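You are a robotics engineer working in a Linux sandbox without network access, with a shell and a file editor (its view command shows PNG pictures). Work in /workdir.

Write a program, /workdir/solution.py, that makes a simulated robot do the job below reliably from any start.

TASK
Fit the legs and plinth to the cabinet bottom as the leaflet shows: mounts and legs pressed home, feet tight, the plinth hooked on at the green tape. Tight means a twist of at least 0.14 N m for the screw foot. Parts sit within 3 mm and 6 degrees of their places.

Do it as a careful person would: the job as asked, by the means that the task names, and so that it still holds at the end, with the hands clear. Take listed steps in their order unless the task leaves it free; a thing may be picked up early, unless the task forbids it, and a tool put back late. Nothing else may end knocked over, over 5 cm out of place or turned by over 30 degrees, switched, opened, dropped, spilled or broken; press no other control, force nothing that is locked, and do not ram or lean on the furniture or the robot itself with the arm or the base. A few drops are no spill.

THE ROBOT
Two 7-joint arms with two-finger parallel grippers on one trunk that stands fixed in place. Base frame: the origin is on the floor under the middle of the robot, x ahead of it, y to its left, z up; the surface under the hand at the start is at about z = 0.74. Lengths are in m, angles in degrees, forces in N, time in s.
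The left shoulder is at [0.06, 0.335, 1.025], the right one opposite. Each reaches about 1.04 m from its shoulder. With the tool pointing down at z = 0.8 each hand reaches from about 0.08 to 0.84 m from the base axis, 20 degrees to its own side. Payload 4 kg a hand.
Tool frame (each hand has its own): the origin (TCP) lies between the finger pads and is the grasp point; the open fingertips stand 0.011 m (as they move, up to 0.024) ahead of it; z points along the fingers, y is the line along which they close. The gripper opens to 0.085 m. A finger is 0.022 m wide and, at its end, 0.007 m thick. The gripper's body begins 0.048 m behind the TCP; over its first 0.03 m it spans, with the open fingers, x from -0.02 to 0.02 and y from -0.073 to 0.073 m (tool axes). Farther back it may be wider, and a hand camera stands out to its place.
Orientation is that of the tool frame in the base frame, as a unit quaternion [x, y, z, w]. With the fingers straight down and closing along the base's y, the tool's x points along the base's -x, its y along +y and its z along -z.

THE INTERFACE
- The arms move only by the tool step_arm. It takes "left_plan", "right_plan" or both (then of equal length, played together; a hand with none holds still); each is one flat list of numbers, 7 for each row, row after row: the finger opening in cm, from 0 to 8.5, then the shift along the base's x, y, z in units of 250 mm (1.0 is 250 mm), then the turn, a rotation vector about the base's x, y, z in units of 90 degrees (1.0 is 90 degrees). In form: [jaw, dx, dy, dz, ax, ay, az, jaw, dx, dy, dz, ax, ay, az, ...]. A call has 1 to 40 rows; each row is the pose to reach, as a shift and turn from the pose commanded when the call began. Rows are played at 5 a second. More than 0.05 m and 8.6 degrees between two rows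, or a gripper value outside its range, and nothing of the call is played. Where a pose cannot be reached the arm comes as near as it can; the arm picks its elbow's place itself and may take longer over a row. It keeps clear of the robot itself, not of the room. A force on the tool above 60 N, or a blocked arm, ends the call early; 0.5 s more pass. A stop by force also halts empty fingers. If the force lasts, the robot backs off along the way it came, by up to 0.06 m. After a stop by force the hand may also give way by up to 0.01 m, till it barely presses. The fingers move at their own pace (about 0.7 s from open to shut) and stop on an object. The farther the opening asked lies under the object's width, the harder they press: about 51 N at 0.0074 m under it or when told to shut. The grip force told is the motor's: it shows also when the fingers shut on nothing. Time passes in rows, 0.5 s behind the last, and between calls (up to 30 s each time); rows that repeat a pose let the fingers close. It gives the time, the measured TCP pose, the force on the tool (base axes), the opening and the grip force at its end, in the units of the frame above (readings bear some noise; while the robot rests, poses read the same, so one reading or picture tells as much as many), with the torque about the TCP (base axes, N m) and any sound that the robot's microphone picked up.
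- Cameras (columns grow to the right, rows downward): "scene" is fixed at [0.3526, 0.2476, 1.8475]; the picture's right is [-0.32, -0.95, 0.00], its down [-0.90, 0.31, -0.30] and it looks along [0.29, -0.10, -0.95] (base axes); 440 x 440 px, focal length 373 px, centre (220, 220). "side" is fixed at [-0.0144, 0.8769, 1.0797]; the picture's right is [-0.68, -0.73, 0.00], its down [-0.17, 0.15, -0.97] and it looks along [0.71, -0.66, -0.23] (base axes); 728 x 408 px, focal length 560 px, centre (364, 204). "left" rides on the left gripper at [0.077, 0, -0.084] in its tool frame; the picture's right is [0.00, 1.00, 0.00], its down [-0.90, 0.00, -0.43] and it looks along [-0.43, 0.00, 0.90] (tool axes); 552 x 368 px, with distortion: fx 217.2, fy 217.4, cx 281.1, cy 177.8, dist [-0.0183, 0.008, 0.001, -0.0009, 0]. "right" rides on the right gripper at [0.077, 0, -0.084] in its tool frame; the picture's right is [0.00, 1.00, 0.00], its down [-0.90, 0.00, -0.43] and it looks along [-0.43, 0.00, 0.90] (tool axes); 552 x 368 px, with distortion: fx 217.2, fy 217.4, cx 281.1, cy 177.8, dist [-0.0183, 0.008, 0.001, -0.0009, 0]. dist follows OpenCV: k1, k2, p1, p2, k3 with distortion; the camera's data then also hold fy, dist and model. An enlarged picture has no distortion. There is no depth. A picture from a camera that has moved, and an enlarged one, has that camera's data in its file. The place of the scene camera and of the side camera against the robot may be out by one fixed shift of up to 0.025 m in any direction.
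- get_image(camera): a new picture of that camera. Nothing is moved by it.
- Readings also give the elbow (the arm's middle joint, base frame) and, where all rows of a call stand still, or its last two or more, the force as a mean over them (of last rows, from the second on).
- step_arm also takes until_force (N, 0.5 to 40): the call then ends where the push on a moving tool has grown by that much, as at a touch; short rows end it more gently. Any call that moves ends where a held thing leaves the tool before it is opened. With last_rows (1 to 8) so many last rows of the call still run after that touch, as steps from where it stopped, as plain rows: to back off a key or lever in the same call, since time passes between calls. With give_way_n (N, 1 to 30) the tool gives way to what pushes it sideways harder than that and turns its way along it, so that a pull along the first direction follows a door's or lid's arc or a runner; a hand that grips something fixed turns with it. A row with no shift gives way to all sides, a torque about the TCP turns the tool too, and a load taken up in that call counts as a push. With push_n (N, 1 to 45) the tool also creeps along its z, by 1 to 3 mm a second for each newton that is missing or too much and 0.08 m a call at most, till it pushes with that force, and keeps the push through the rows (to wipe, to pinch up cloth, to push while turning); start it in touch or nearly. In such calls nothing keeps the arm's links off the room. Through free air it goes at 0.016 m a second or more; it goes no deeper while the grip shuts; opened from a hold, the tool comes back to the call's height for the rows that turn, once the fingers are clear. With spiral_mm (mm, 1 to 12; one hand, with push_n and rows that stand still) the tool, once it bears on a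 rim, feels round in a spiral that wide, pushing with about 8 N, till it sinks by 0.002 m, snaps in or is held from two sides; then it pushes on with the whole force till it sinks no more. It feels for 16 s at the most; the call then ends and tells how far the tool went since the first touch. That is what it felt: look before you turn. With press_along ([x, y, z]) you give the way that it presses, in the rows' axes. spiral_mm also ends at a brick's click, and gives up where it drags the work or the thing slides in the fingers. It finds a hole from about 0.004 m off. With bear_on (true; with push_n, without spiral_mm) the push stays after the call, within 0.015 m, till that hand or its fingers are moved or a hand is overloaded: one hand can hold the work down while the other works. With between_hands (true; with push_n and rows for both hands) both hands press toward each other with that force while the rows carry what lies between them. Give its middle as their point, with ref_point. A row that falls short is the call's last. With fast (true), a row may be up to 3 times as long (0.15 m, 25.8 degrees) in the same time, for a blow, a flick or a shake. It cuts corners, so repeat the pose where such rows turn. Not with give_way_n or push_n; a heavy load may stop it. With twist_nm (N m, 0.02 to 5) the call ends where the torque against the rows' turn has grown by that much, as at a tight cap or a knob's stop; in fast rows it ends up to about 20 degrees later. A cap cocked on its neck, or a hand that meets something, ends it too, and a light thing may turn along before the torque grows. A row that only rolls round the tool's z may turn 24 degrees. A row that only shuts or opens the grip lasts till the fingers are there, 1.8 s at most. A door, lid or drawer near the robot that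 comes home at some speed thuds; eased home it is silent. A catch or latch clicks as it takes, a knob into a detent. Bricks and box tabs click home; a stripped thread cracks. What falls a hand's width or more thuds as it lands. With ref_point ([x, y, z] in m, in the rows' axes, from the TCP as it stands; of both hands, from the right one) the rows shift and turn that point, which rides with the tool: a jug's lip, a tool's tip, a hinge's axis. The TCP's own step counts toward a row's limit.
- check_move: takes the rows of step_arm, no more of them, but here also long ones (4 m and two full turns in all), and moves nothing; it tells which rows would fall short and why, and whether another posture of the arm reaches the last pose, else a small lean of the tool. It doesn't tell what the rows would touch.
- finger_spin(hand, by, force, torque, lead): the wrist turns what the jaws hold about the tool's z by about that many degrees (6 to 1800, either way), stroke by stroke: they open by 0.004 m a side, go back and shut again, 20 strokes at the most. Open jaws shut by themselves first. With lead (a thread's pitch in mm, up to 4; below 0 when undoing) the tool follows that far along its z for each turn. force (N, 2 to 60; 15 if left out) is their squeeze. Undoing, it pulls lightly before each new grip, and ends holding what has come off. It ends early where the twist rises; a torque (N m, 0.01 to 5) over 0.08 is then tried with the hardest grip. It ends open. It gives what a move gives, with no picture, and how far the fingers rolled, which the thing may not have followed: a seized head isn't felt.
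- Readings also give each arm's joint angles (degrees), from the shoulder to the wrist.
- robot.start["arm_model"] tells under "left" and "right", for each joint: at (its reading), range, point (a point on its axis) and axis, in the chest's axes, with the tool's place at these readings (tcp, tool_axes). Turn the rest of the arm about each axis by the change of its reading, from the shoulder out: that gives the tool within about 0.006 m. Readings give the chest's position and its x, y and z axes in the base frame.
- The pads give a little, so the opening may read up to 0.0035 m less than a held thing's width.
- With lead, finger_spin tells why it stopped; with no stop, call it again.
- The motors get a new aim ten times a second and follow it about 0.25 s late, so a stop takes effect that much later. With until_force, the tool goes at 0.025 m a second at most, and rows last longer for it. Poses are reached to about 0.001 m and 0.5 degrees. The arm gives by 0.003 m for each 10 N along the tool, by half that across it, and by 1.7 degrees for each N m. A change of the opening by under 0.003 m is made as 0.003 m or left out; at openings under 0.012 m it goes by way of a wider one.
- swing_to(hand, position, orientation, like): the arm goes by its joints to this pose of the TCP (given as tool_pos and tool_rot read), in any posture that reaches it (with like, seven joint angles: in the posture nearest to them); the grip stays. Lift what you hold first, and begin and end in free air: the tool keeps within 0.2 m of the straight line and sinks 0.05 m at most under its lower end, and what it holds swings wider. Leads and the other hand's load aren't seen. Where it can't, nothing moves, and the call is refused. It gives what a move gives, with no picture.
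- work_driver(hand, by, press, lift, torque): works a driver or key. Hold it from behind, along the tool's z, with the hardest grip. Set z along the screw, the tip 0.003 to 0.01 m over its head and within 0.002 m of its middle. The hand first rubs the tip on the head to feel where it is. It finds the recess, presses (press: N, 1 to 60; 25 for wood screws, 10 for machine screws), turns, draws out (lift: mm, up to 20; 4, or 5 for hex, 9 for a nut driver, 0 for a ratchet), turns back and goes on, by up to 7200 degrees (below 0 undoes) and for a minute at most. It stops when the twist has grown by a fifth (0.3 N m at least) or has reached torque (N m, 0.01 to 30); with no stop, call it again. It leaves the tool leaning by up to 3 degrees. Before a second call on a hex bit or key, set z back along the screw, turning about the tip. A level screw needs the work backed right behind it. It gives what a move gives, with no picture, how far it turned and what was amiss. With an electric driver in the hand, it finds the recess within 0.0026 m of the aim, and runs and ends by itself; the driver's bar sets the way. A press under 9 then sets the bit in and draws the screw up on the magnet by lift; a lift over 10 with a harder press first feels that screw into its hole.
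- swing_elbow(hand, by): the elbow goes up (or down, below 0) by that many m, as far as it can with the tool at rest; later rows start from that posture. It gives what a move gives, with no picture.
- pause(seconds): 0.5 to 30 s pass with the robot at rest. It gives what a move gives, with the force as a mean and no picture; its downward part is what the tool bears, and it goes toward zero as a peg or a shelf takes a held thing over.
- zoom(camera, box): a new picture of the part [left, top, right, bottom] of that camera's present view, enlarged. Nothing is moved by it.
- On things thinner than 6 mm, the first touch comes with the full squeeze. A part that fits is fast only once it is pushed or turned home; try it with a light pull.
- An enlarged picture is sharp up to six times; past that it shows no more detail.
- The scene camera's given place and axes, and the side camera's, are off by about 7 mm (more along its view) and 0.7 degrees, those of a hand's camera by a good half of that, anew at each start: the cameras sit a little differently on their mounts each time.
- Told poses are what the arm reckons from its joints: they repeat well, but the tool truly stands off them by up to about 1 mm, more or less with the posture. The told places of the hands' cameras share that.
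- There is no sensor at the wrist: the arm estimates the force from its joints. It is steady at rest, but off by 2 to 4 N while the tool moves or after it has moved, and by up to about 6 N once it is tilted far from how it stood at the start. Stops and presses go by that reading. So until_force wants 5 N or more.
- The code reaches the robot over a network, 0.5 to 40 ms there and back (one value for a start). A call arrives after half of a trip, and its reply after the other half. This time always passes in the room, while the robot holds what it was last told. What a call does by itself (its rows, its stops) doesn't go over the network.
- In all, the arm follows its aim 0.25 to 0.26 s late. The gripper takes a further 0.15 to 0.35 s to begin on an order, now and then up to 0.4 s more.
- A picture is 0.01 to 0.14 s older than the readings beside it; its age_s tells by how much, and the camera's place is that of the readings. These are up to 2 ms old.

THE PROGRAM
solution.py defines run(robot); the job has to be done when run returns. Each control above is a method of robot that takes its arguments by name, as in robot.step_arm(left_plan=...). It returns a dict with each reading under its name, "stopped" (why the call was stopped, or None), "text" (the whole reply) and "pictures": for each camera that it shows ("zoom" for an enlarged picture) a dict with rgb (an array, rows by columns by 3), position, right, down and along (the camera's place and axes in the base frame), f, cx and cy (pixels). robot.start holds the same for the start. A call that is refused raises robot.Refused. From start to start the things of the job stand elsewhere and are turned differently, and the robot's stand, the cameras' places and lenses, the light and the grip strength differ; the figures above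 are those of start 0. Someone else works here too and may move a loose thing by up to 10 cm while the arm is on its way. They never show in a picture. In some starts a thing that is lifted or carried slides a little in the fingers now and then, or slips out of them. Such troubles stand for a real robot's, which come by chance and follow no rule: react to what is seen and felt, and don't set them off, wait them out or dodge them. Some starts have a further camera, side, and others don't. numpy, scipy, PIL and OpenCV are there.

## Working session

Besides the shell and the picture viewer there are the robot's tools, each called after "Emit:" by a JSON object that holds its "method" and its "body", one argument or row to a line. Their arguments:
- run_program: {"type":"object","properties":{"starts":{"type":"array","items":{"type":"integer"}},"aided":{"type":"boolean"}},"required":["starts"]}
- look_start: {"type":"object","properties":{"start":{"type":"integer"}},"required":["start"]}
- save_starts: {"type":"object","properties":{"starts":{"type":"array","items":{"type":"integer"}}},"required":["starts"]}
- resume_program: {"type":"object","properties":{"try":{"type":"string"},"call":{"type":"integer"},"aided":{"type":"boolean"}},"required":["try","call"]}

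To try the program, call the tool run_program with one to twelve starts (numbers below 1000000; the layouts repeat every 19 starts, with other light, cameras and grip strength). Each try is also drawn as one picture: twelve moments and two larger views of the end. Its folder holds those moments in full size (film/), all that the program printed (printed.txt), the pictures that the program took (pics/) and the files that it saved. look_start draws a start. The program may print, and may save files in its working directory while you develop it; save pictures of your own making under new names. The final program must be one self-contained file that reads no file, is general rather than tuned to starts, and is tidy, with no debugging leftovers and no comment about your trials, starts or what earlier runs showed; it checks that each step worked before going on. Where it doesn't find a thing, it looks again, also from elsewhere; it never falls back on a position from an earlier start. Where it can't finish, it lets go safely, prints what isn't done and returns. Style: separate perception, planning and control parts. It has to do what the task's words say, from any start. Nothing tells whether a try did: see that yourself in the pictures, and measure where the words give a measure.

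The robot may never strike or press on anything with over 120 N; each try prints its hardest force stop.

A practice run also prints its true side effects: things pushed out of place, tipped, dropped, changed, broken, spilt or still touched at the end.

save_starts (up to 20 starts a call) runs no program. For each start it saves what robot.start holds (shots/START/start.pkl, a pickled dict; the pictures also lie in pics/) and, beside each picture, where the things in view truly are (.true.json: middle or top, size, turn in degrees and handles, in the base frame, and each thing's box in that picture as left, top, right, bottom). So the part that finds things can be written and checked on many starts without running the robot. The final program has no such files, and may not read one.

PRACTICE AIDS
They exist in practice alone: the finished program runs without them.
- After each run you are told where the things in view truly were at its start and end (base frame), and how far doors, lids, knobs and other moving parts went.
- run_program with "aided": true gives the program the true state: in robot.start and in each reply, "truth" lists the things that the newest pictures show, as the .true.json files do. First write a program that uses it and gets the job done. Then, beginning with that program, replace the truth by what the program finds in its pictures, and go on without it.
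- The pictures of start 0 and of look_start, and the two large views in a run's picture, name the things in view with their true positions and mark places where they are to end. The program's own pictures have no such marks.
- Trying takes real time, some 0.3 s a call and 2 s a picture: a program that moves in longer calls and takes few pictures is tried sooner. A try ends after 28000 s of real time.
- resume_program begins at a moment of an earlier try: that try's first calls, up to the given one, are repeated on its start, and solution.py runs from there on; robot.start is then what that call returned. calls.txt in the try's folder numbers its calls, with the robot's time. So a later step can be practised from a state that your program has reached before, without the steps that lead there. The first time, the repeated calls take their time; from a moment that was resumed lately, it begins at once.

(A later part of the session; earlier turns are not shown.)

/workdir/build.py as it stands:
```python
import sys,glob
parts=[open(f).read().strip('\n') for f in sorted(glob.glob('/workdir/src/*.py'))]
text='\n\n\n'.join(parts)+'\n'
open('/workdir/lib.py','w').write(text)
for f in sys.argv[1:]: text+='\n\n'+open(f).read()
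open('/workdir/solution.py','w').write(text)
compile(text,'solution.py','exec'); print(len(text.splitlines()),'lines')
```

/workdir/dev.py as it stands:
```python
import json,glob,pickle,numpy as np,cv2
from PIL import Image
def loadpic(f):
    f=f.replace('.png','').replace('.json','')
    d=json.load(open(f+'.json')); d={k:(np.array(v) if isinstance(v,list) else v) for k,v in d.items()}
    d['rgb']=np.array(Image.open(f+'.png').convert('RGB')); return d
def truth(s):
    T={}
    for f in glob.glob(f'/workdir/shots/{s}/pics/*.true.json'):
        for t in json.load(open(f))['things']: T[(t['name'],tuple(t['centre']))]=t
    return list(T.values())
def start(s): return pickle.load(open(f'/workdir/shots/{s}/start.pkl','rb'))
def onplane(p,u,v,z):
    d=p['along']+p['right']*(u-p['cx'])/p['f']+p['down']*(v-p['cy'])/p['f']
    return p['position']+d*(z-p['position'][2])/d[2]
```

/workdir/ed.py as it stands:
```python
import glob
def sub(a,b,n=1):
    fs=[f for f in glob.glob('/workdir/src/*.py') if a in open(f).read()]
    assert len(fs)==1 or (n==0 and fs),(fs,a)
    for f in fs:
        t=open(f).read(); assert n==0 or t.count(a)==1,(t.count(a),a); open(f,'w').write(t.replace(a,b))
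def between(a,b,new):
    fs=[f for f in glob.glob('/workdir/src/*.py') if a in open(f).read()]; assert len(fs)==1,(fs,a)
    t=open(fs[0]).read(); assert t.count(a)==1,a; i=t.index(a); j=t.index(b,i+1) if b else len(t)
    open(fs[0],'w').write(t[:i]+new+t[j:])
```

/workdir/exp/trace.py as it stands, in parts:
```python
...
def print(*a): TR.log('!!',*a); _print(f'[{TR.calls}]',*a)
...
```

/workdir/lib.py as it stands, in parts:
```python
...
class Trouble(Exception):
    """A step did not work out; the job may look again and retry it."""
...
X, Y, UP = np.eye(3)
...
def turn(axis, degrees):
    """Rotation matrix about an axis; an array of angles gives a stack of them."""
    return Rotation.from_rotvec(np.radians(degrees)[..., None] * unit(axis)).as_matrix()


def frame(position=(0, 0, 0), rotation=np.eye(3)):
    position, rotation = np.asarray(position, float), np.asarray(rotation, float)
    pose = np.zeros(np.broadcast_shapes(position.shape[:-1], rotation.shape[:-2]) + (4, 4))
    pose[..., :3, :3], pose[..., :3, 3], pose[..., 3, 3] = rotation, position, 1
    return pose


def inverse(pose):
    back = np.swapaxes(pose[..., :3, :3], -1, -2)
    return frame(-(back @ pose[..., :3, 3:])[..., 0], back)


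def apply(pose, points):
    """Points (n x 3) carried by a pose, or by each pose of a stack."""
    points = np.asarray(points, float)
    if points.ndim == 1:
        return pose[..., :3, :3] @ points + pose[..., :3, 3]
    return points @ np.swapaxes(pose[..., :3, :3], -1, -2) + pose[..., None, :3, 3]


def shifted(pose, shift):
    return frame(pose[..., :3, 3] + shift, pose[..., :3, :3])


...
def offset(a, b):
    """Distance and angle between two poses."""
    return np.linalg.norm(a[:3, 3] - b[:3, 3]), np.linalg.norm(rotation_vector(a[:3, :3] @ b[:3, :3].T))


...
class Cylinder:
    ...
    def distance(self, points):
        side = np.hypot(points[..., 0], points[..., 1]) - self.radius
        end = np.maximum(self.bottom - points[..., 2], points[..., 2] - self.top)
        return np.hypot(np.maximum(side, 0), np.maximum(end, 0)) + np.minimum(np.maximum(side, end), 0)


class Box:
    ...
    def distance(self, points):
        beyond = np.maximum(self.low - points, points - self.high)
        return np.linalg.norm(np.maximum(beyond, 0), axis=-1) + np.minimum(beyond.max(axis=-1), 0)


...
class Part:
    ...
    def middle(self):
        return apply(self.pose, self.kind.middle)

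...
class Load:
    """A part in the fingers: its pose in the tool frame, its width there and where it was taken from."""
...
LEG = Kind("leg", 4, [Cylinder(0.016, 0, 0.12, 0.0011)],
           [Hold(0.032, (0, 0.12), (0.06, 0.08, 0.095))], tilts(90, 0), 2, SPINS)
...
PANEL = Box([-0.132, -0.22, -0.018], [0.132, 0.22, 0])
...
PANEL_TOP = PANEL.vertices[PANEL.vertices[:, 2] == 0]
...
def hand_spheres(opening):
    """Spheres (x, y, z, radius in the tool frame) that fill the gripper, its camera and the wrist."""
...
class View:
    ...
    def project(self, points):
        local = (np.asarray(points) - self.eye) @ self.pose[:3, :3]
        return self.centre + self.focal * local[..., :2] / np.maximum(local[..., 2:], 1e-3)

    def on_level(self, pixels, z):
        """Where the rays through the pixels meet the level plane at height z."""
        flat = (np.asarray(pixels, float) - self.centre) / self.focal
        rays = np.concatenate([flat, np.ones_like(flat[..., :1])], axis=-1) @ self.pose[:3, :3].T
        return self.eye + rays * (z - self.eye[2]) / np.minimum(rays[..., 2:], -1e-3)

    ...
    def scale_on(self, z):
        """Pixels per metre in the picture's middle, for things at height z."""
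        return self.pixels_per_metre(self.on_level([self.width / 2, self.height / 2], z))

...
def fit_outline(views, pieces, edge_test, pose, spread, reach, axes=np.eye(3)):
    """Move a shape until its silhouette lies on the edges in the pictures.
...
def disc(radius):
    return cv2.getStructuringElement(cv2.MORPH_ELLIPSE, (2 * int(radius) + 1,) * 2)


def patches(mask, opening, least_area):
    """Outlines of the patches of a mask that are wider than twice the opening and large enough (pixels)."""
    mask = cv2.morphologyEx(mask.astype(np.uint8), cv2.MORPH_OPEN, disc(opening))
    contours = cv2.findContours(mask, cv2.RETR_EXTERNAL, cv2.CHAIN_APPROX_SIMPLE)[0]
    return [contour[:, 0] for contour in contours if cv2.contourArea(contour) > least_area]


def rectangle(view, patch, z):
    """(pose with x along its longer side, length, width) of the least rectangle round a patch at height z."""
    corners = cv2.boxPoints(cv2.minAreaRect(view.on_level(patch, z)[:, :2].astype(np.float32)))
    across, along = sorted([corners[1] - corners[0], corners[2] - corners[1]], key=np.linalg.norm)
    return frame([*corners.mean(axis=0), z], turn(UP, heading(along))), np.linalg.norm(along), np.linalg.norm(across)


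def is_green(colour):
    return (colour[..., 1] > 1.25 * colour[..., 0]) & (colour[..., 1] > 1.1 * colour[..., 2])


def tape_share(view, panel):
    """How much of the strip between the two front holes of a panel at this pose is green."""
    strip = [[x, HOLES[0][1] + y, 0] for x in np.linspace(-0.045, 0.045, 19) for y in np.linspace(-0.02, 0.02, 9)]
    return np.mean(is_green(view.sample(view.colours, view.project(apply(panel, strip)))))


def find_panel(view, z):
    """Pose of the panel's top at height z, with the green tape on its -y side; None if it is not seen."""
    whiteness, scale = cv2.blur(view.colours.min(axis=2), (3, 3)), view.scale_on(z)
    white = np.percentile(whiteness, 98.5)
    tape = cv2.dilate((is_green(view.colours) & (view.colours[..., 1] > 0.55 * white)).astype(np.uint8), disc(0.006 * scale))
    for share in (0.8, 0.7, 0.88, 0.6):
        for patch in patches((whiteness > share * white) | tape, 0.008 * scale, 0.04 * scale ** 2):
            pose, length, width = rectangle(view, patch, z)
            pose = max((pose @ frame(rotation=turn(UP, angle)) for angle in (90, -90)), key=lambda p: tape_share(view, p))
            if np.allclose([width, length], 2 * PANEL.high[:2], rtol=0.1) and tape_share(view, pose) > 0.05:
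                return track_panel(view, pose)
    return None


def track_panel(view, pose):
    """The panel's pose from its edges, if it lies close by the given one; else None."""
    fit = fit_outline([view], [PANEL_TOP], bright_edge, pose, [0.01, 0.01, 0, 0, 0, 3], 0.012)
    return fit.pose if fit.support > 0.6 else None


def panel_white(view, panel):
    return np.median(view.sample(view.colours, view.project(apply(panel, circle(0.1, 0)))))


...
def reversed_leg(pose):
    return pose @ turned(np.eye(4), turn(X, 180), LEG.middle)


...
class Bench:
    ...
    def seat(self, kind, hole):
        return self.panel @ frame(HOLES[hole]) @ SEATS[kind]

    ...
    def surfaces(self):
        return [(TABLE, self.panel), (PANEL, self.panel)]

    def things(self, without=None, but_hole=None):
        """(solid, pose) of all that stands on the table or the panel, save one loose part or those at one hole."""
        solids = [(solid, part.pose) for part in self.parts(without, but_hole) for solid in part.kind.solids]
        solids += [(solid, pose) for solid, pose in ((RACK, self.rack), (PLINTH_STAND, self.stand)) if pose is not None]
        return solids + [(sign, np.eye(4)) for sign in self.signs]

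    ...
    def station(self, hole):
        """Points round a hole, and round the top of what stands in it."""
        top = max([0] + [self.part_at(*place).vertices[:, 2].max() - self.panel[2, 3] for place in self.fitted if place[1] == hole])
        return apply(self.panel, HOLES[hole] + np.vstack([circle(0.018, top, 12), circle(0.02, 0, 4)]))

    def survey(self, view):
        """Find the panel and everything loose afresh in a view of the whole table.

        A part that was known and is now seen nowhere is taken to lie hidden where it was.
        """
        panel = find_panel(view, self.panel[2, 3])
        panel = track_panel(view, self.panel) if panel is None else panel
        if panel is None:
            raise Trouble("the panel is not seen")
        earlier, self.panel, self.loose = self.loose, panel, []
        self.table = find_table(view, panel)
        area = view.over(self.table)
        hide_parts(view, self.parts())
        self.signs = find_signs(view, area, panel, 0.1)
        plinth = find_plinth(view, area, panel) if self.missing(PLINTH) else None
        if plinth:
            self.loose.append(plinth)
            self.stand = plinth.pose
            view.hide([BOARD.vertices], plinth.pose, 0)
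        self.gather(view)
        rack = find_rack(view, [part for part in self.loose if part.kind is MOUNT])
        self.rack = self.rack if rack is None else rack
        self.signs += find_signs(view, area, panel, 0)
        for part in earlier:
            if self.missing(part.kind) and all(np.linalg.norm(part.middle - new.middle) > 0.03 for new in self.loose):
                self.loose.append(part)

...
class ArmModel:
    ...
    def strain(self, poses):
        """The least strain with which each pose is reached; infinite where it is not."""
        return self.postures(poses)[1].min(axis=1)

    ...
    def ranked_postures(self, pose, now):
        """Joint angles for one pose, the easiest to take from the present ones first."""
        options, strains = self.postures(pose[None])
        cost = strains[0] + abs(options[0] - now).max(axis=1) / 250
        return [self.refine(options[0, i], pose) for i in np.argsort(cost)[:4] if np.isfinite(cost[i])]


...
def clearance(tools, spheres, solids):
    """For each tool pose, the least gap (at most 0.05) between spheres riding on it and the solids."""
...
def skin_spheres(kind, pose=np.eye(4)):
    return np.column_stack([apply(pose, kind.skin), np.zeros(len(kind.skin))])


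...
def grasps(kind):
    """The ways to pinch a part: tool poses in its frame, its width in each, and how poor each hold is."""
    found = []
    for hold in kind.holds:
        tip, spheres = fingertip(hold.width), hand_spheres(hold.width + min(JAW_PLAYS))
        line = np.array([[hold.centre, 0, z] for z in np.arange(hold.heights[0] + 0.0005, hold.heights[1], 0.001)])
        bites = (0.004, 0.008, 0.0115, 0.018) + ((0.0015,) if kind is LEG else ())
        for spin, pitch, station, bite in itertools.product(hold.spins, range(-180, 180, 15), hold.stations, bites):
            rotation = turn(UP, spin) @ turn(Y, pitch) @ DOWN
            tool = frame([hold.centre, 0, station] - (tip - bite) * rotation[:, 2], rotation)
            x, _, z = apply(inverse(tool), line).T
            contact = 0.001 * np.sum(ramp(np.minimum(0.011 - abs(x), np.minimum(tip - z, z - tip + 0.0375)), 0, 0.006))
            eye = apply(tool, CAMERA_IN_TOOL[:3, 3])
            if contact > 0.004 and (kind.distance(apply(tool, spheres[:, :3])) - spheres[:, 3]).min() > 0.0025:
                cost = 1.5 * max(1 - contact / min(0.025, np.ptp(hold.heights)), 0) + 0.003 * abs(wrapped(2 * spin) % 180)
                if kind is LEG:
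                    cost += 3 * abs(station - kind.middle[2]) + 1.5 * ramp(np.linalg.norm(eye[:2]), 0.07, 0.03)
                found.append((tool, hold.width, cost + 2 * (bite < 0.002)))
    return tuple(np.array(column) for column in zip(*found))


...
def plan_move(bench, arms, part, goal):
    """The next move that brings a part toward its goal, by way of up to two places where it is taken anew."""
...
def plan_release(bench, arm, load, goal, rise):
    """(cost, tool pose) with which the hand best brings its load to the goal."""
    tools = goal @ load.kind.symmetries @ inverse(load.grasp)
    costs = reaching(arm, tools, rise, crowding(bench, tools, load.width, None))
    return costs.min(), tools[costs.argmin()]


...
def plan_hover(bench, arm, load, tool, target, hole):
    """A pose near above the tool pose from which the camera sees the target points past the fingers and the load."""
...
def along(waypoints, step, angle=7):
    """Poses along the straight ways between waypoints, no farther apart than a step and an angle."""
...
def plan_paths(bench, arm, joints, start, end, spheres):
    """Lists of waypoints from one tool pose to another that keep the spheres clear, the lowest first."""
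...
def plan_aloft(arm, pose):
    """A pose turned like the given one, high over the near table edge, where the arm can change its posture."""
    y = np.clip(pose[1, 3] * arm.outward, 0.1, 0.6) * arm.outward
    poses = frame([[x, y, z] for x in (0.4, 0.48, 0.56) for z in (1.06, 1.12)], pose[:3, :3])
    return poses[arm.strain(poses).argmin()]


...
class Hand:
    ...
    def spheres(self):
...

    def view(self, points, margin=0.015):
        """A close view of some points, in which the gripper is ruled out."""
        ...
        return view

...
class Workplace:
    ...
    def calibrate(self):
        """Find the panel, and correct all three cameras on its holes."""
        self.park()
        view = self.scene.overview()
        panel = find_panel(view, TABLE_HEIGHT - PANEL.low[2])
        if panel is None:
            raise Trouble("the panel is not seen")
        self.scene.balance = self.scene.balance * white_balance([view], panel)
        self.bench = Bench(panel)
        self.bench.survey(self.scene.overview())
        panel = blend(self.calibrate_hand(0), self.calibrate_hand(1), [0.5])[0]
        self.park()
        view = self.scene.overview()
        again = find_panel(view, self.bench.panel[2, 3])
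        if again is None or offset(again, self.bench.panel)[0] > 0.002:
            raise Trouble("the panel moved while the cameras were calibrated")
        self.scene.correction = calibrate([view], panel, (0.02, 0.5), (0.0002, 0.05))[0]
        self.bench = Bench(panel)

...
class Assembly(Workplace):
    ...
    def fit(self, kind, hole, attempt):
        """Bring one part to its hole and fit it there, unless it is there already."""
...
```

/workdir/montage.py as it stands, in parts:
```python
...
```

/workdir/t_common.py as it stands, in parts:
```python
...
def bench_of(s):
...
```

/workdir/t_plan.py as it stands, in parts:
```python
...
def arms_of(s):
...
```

View /workdir/view/a.jpg

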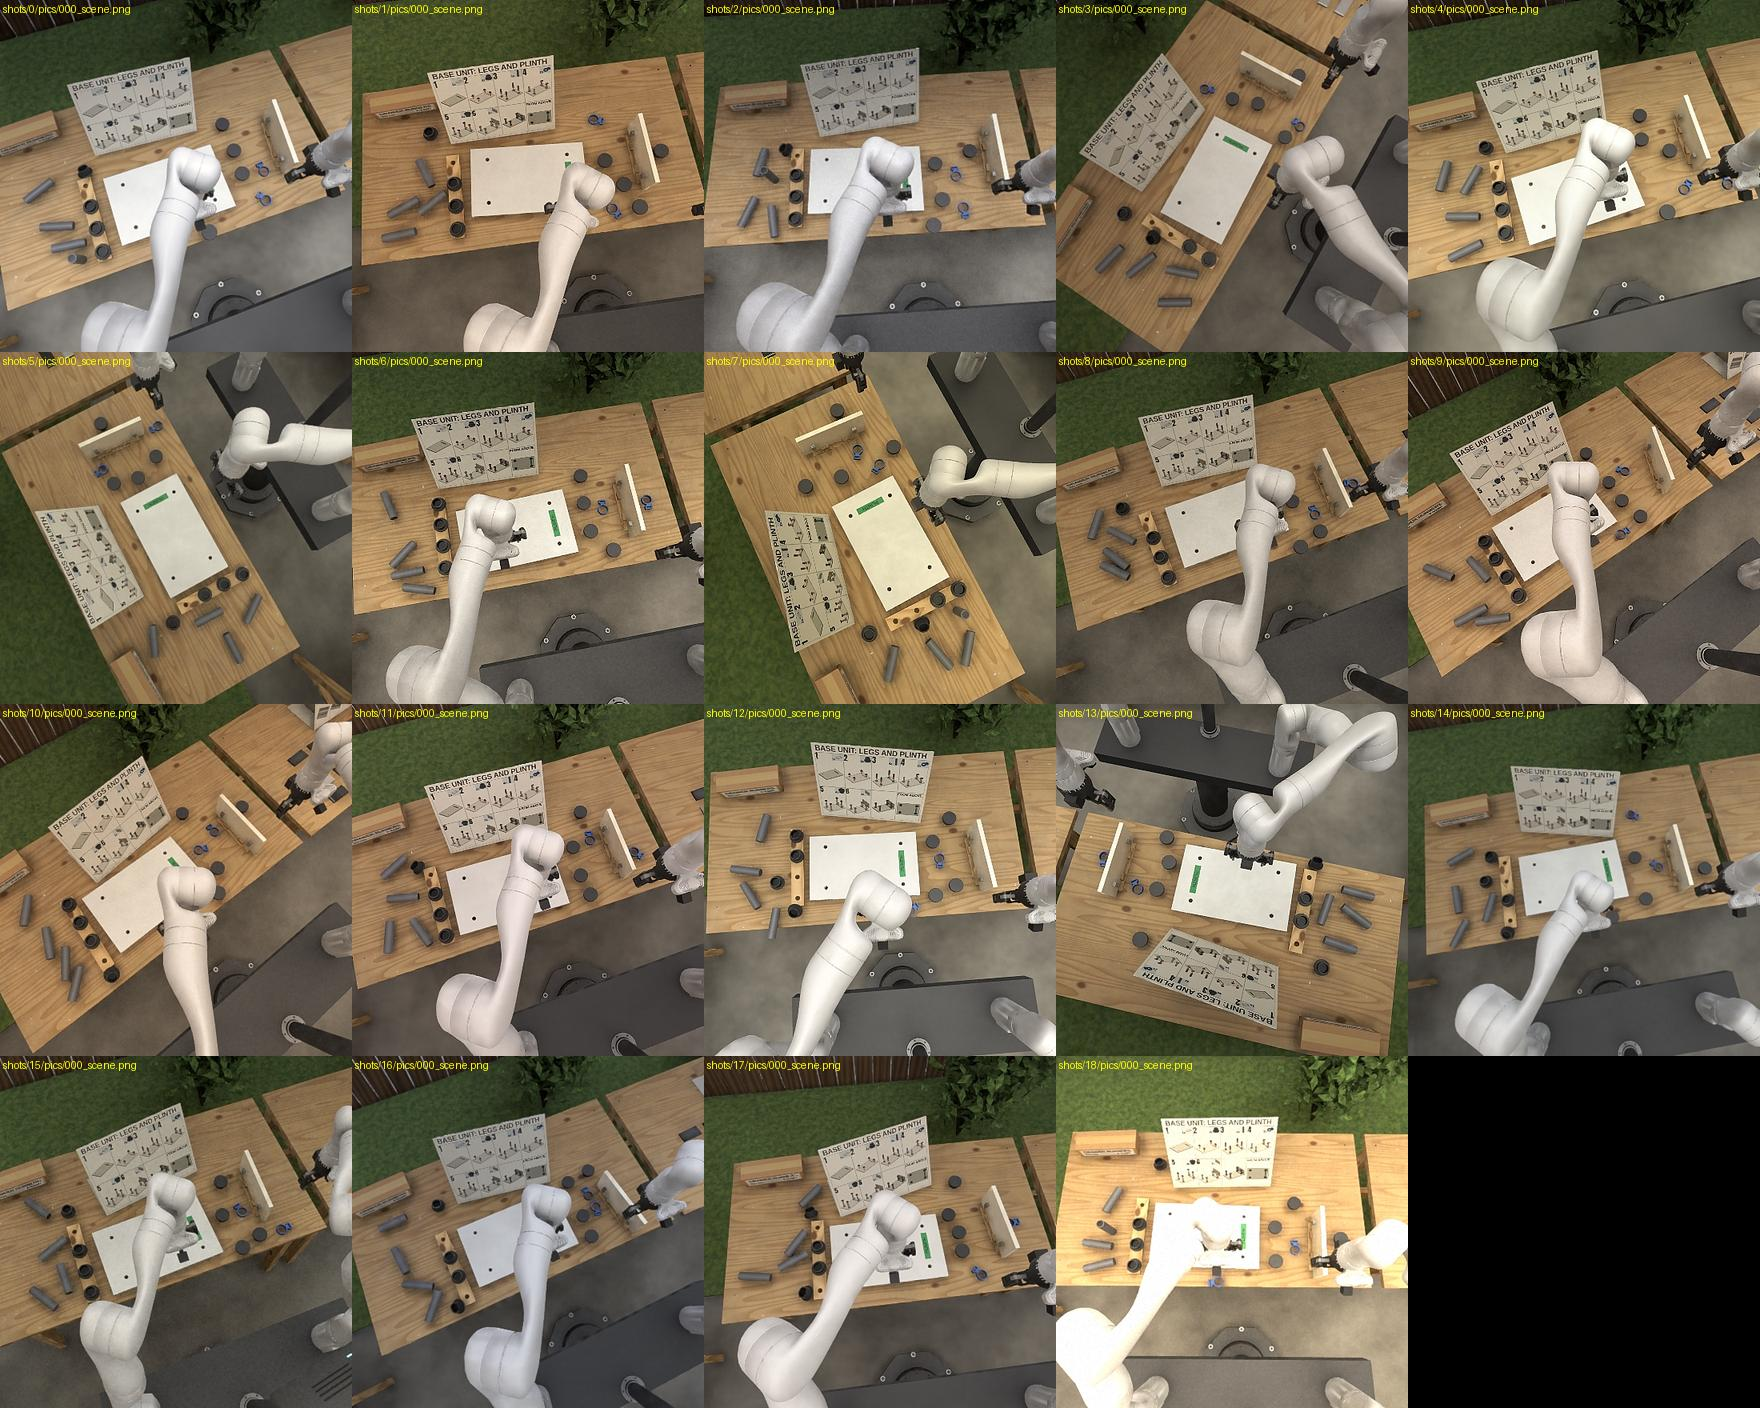

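```bash
cd /workdir; cat > e.py <<'E'
from ed import *
between('def find_panel(view, z):','def panel_white','''def find_panel(view, z, known=()):
    """Pose of the panel's top at height z, with the green tape on its -y side. Known poses are tried as well."""
    whiteness, scale = cv2.blur(view.colours.min(axis=2), (3, 3)), view.scale_on(z)
    white, starts = np.percentile(whiteness, 98.5), list(known)
    tape = cv2.dilate((is_green(view.colours) & (view.colours[..., 1] > 0.55 * white)).astype(np.uint8), disc(0.006 * scale))
    for share in (0.6, 0.7, 0.8, 0.88, 0.95):
        for patch in patches((whiteness > share * white) | tape, 0.008 * scale, 0.04 * scale ** 2):
            pose, length, width = rectangle(view, patch, z)
            if np.allclose([width, length], 2 * PANEL.high[:2], rtol=0.1):
                starts += [pose @ frame(rotation=turn(UP, angle)) for angle in (90, -90)]
    fits = [fit_outline([view], [PANEL_TOP], bright_edge, pose, [0.01, 0.01, 0.01, 0, 0, 3], 0.012)
            for pose in starts if tape_share(view, pose) > 0.05]
    best = max(fits, key=lambda fit: fit.support, default=None)
    if best is None or best.support < 0.5:
        raise Trouble("the panel is not seen")
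    return frame(view.on_level(view.project(best.pose[:3, 3]), z), best.pose[:3, :3])


''')
sub('''        panel = find_panel(view, self.panel[2, 3])
        panel = track_panel(view, self.panel) if panel is None else panel
        if panel is None:
            raise Trouble("the panel is not seen")
''','''        panel = find_panel(view, self.panel[2, 3], [self.panel])
''')
sub('''        if panel is None:
            raise Trouble("the panel is not seen")
        self.scene.balance''','''        self.scene.balance''')
sub('''        again = find_panel(view, self.bench.panel[2, 3])
        if again is None or offset(again, self.bench.panel)[0] > 0.002:
''','''        if offset(find_panel(view, self.bench.panel[2, 3]), self.bench.panel)[0] > 0.002:
''')
sub('''            if contact > 0.004 and (kind.distance(apply(tool, spheres[:, :3])) - spheres[:, 3]).min() > 0.0025:
''','''            clear = (kind.distance(apply(tool, spheres[:, :3])) - spheres[:, 3]).min() > 0.0025
            if contact > 0.004 and clear and kind.distance(apply(tool, links)).min() > 0:
''')
sub('''        line = np.array([[hold.centre, 0, z]''','''        links = [[x, side * (hold.width / 2 - 0.002), tip - 0.047] for x in (-0.02, -0.01, 0, 0.01, 0.02) for side in (-1, 1)]
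        line = np.array([[hold.centre, 0, z]''')
E
python3 e.py; python3 build.py; cat t_plan.py | head -40; cat > t_dbg.py <<'E'
from t_common import *
from t_plan import arms_of
s=pickle.load(open('runs/014_start0/state0259.pkl','rb')); b=bench_of(s); arms=arms_of(0)
print(len(grasps(LEG)[0]))
legs=[p for p in b.loose if p.kind is LEG]; print([p.middle for p in legs])
leg=min(legs,key=lambda p:np.linalg.norm(p.middle[:2]-[.571,.549]))
if leg.pose[1,2]>0: leg.pose=reversed_leg(leg.pose)
m=plan_move(b,arms,leg,b.seat(LEG,1)); print(m)
b.loose.remove(leg); load=Load(LEG,inverse(m.pick)@leg.pose,.032,leg.pose); arm=arms[m.arm]
c,tool=plan_release(b,arm,load,b.seat(LEG,1),.033); hover=plan_hover(b,arm,load,tool,b.station(1),1); print(c,hover)
start_=shifted(m.pick,.04*UP); j=arm.ranked_postures(start_,np.zeros(7))[0]; print(j)
sp=np.vstack([hand_spheres(.032),skin_spheres(LEG,load.grasp)])
print(len(list(plan_paths(b,arm,j,start_,hover,sp))), clearance(np.array([start_,hover]),sp,b.things()+b.surfaces()))
for h in (0,.03,.07,.12,.2):
    P=along([start_,shifted(start_,(hover[2,3]+h-start_[2,3])*UP),shifted(hover,h*UP),hover],.03,10)
    print(h,clearance(P,sp,b.things()+b.surfaces())*1e3,arm.strain(P))
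al=plan_aloft(arm,start_); print(al,arm.strain(al[None]))
E
python3 t_dbg.py
```

```text
1931 lines
from t_common import *
import time,sys
KIND={'leg mount':MOUNT,'cabinet leg':LEG,'screw foot':FOOT,'plinth clip':CLIP,'plinth board':PLINTH}
def true_part(t):
    k=KIND[t['name']]; c=np.array(t['centre'])
    if k is PLINTH:
        R=turn(UP,t['yaw']+90); return Part(k,frame(c+R@[0,-0.005,-0.0625],R),1,True)
    R=turn(UP,t['yaw'])@turn(Y,t['tilt'])
    if k is CLIP: c=c-0.01*R[:,0]
    return Part(k,frame(c-R@k.middle,R),1,True)
def true_bench(T):
    pt=[t for t in T if 'panel' in t['name']][0]
    b=Bench(frame([*pt['centre'][:2],.758],turn(UP,pt['yaw']+90)))
    b.loose=[true_part(t) for t in T if t['name'] in KIND]
    return b
def arms_of(s):
    st=start(s); chest=frame(st['chest position'],np.array(st['chest axes']).T)
    return [ArmModel(st['arm_model'][h],chest) for h in('left','right')]
if __name__=='__main__':
  for k in KINDS: t=time.time(); print(k.name,len(grasps(k)[0]),'%.1f'%(time.time()-t))
  for s in map(int,sys.argv[1:]):
    b=true_bench(truth(s)); arms=arms_of(s); out=[]; t0=time.time()
    b.signs=[Block(apply(b.panel,[[0.18,-.2,0],[0.18,.2,0],[.4,.2,0],[.4,-.2,0]])[:,:2],.74,1.05)]
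    for kind,holes in ((MOUNT,(1,3,0,2)),(LEG,(1,3,0,2)),(CLIP,(1,0)),(FOOT,(1,3,0,2)),(PLINTH,(0,))):
        for hole in holes:
            c=[p for p in b.loose if p.kind is kind]
            if not c: out.append('none'); b.record(kind,hole); continue
            p=c[0]; txt=kind.name[0]+str(hole)+':'
            try:
                for _ in range(4):
                    m=plan_move(b,arms,p,b.seat(kind,hole))
                    txt+='%s%.1f/%.0f'%('LR'[m.arm],m.cost,angle_between(m.pick[:3,2],-UP))
                    if m.final: break
                    p.pose=m.destination; txt+='>'
            except Trouble as e: txt+='!!'
            b.loose.remove(p); b.record(kind,hole)
            if kind is FOOT:
                P=plan_strokes(b,arms,hole); txt+='(%s%d,%.0f)'%('LR'[P[0][0]],len(P[0][1])-1,angle_between(P[0][1][0][:3,2],-UP)) if P else '(!!)'
            out.append(txt)
    print(s,' '.join(out),'%.0fs'%(time.time()-t0),flush=True)
241
[array([0.65, 0.57, 0.76]), array([0.51, 0.52, 0.8 ]), array([0.81, 0.61, 0.76])]
Move(cost=np.float64(0.3229943920907093), arm=np.int64(0), pick=array([[ 0.9 ,  0.37, -0.24,  0.51],
       [ 0.36, -0.93, -0.1 ,  0.52],
       [-0.26, -0.  , -0.97,  0.83],
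       [ 0.  ,  0.  ,  0.  ,  1.  ]]), width=np.float64(0.032), destination=array([[ 1.  , -0.  , -0.  ,  0.73],
       [ 0.  ,  1.  , -0.  , -0.01],
       [ 0.  ,  0.  ,  1.  ,  0.76],
       [ 0.  ,  0.  ,  0.  ,  1.  ]]), final=True)
0.19248208553876264 [[-0.96  0.09  0.26  0.72]
 [ 0.08  1.   -0.02  0.05]
 [-0.26  0.   -0.97  0.91]
 [ 0.    0.    0.    1.  ]]
[-22.59  44.3    0.01  74.69   0.19  76.     0.69]
26 [0.04 0.04]
0 [50.   50.   50.   50.   50.   50.   50.   38.28 32.13 33.19 42.84 50.   50.   50.   50.   50.   50.   50.   50.   35.67 35.67] [0.01 0.01 0.01 0.02 0.02 0.02 0.02 0.02 0.02 0.02 0.02 0.02 0.02 0.02 0.03 0.16 0.32 0.54 0.36 0.19 0.19]
0.03 [50.   50.   50.   50.   50.   50.   50.   50.   50.   50.   50.   50.   50.   50.   50.   50.   50.   50.   50.   50.   50.   49.12 35.67] [0.01 0.01 0.01 0.01 0.02 0.02 0.02 0.02 0.02 0.02 0.02 0.02 0.02 0.02 0.02 0.04 0.17 0.34 0.58 0.39 0.21 0.2  0.19]
0.07 [50.   50.   50.   50.   50.   50.   50.   50.   50.   50.   50.   50.   50.   50.   50.   50.   50.   50.   50.   50.   50.   50.   50.   50.   35.67] [0.01 0.01 0.01 0.01 0.01 0.02 0.02 0.02 0.02 0.02 0.02 0.02 0.02 0.02 0.02 0.02 0.05 0.18 0.38 0.65 0.44 0.27 0.23 0.2  0.19]
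0.12 [50.   50.   50.   50.   50.   50.   50.   50.   50.   50.   50.   50.   50.   50.   50.   50.   50.   50.   50.   50.   50.   50.   50.   50.   50.   50.   50.   50.   35.67] [0.01 0.01 0.01 0.01 0.01 0.01 0.01 0.02 0.02 0.02 0.02 0.02 0.01 0.01 0.01 0.02 0.02 0.02 0.06 0.21 0.44 0.75 0.53 0.72 0.43 0.28 0.23 0.2  0.19]
0.2 [50.   50.   50.   50.   50.   50.   50.   50.   50.   50.   50.   50.   50.   50.   50.   50.   50.   50.   50.   50.   50.   50.   50.   50.   50.   50.   50.   50.   50.   50.   50.   50.   35.67] [0.01 0.01 0.01 0.01 0.01 0.02 0.22  inf  inf  inf 0.46 0.27 0.12 0.03 0.01 0.01 0.01 0.01 0.02 0.02 0.09 0.27 0.62 1.19 1.84  inf  inf 1.14 0.64 0.35 0.24 0.21 0.19]
[[ 0.9   0.37 -0.24  0.48]
 [ 0.36 -0.93 -0.1   0.52]
 [-0.26 -0.   -0.97  1.06]
 [ 0.    0.    0.    1.  ]] [0.01]
```

```bash
cd /workdir; sed -i 's/state0259/state0232/' t_dbg.py; python3 t_dbg.py
```

```text
241
[array([0.51, 0.52, 0.8 ]), array([0.65, 0.57, 0.76]), array([0.57, 0.55, 0.76]), array([0.81, 0.61, 0.76])]
Move(cost=np.float64(2.212549446756512), arm=np.int64(0), pick=array([[ 0.28,  0.96, -0.09,  0.57],
       [ 0.68, -0.13,  0.73,  0.5 ],
       [ 0.68, -0.26, -0.68,  0.77],
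       [ 0.  ,  0.  ,  0.  ,  1.  ]]), width=np.float64(0.032), destination=array([[ 1.  , -0.  , -0.  ,  0.73],
       [ 0.  ,  1.  , -0.  , -0.01],
       [ 0.  ,  0.  ,  1.  ,  0.76],
       [ 0.  ,  0.  ,  0.  ,  1.  ]]), final=True)
0.43051512130668323 [[-0.    1.    0.    0.7 ]
 [ 0.71  0.   -0.71  0.01]
 [-0.71  0.   -0.71  0.92]
 [ 0.    0.    0.    1.  ]]
[   5.65   54.75    0.02   87.02   52.55   63.92 -116.96]
0 [0.01 0.03]
0 [14.67 15.57 28.59 50.   50.   50.   50.   50.   50.   50.   50.   50.   50.   50.   50.   50.   50.   50.   50.   33.9  30.5  30.5 ] [0.07 0.07 0.07 0.06 0.05 0.04 0.03 0.03 0.02 0.02 0.02 0.01 0.01 0.02 0.02 0.01 0.02 0.02 0.02 0.02 0.03 0.03]
0.03 [14.67 15.7  29.09 50.   50.   50.   50.   50.   50.   50.   50.   50.   50.   50.   50.   50.   50.   50.   50.   50.   50.   50.   45.5  30.5 ] [0.07 0.07 0.07 0.06 0.06 0.05 0.04 0.03 0.03 0.02 0.02 0.02 0.01 0.01 0.02 0.02 0.01 0.02 0.02 0.02 0.02 0.03 0.03 0.03]
0.07 [14.67 14.73 23.79 44.56 50.   50.   50.   50.   50.   50.   50.   50.   50.   50.   50.   50.   50.   50.   50.   50.   50.   50.   50.   50.   50.   50.   30.5 ] [0.07 0.07 0.07 0.06 0.06 0.06 0.06 0.05 0.04 0.03 0.03 0.02 0.02 0.02 0.01 0.01 0.02 0.02 0.01 0.02 0.02 0.02 0.02 0.03 0.03 0.03 0.03]
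0.12 [14.67 15.92 29.85 50.   50.   50.   50.   50.   50.   50.   50.   50.   50.   50.   50.   50.   50.   50.   50.   50.   50.   50.   50.   50.   50.   50.   50.   50.   50.   30.5 ] [0.07 0.07 0.07 0.06 0.06 0.06 0.06 0.06 0.05 0.04 0.03 0.03 0.02 0.02 0.02 0.02 0.06 0.1  0.13 0.13 0.12 0.09 0.06 0.04 0.03 0.03 0.03 0.03 0.03 0.03]
0.2 [14.67 15.47 28.18 50.   50.   50.   50.   50.   50.   50.   50.   50.   50.   50.   50.   50.   50.   50.   50.   50.   50.   50.   50.   50.   50.   50.   50.   50.   50.   50.   50.   50.   50.
 50.   30.5 ] [0.07 0.07 0.07 0.06 0.06 0.06 0.06 0.06 0.06 0.06 0.06 0.05 0.04 0.07 0.22 0.66  inf  inf  inf  inf  inf  inf  inf  inf  inf 1.17 0.91 0.67 0.28 0.08 0.03 0.03 0.03 0.03 0.03]
[[ 0.28  0.96 -0.09  0.4 ]
 [ 0.68 -0.13  0.73  0.5 ]
 [ 0.68 -0.26 -0.68  1.12]
 [ 0.    0.    0.    1.  ]] [0.06]
```

```bash
cd /workdir; sed -n 653,668p runs/014_start0/calls.txt; python3 montage.py view/a.jpg 3 1 runs/014_start0/v0981_held.jpg runs/014_start0/v0982_sight.jpg runs/014_start0/v0974_refind.jpg runs/014_start0/v0314_held.jpg runs/014_start0/v0573_held.jpg runs/014_start0/v0574_sight.jpg
```

```text
653 1029.4 s step_arm
654 1032.3 s step_arm
655 1034.6 s step_arm
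656 1039.9 s step_arm
657 1041.1 s step_arm
658 1045.0 s step_arm
659 1048.7 s step_arm
660 1050.7 s step_arm
661 1055.2 s step_arm
662 1056.5 s step_arm
663 1060.4 s step_arm
664 1064.1 s step_arm
665 1066.0 s step_arm
666 1070.1 s step_arm
667 1071.5 s step_arm
668 1075.2 s step_arm
```

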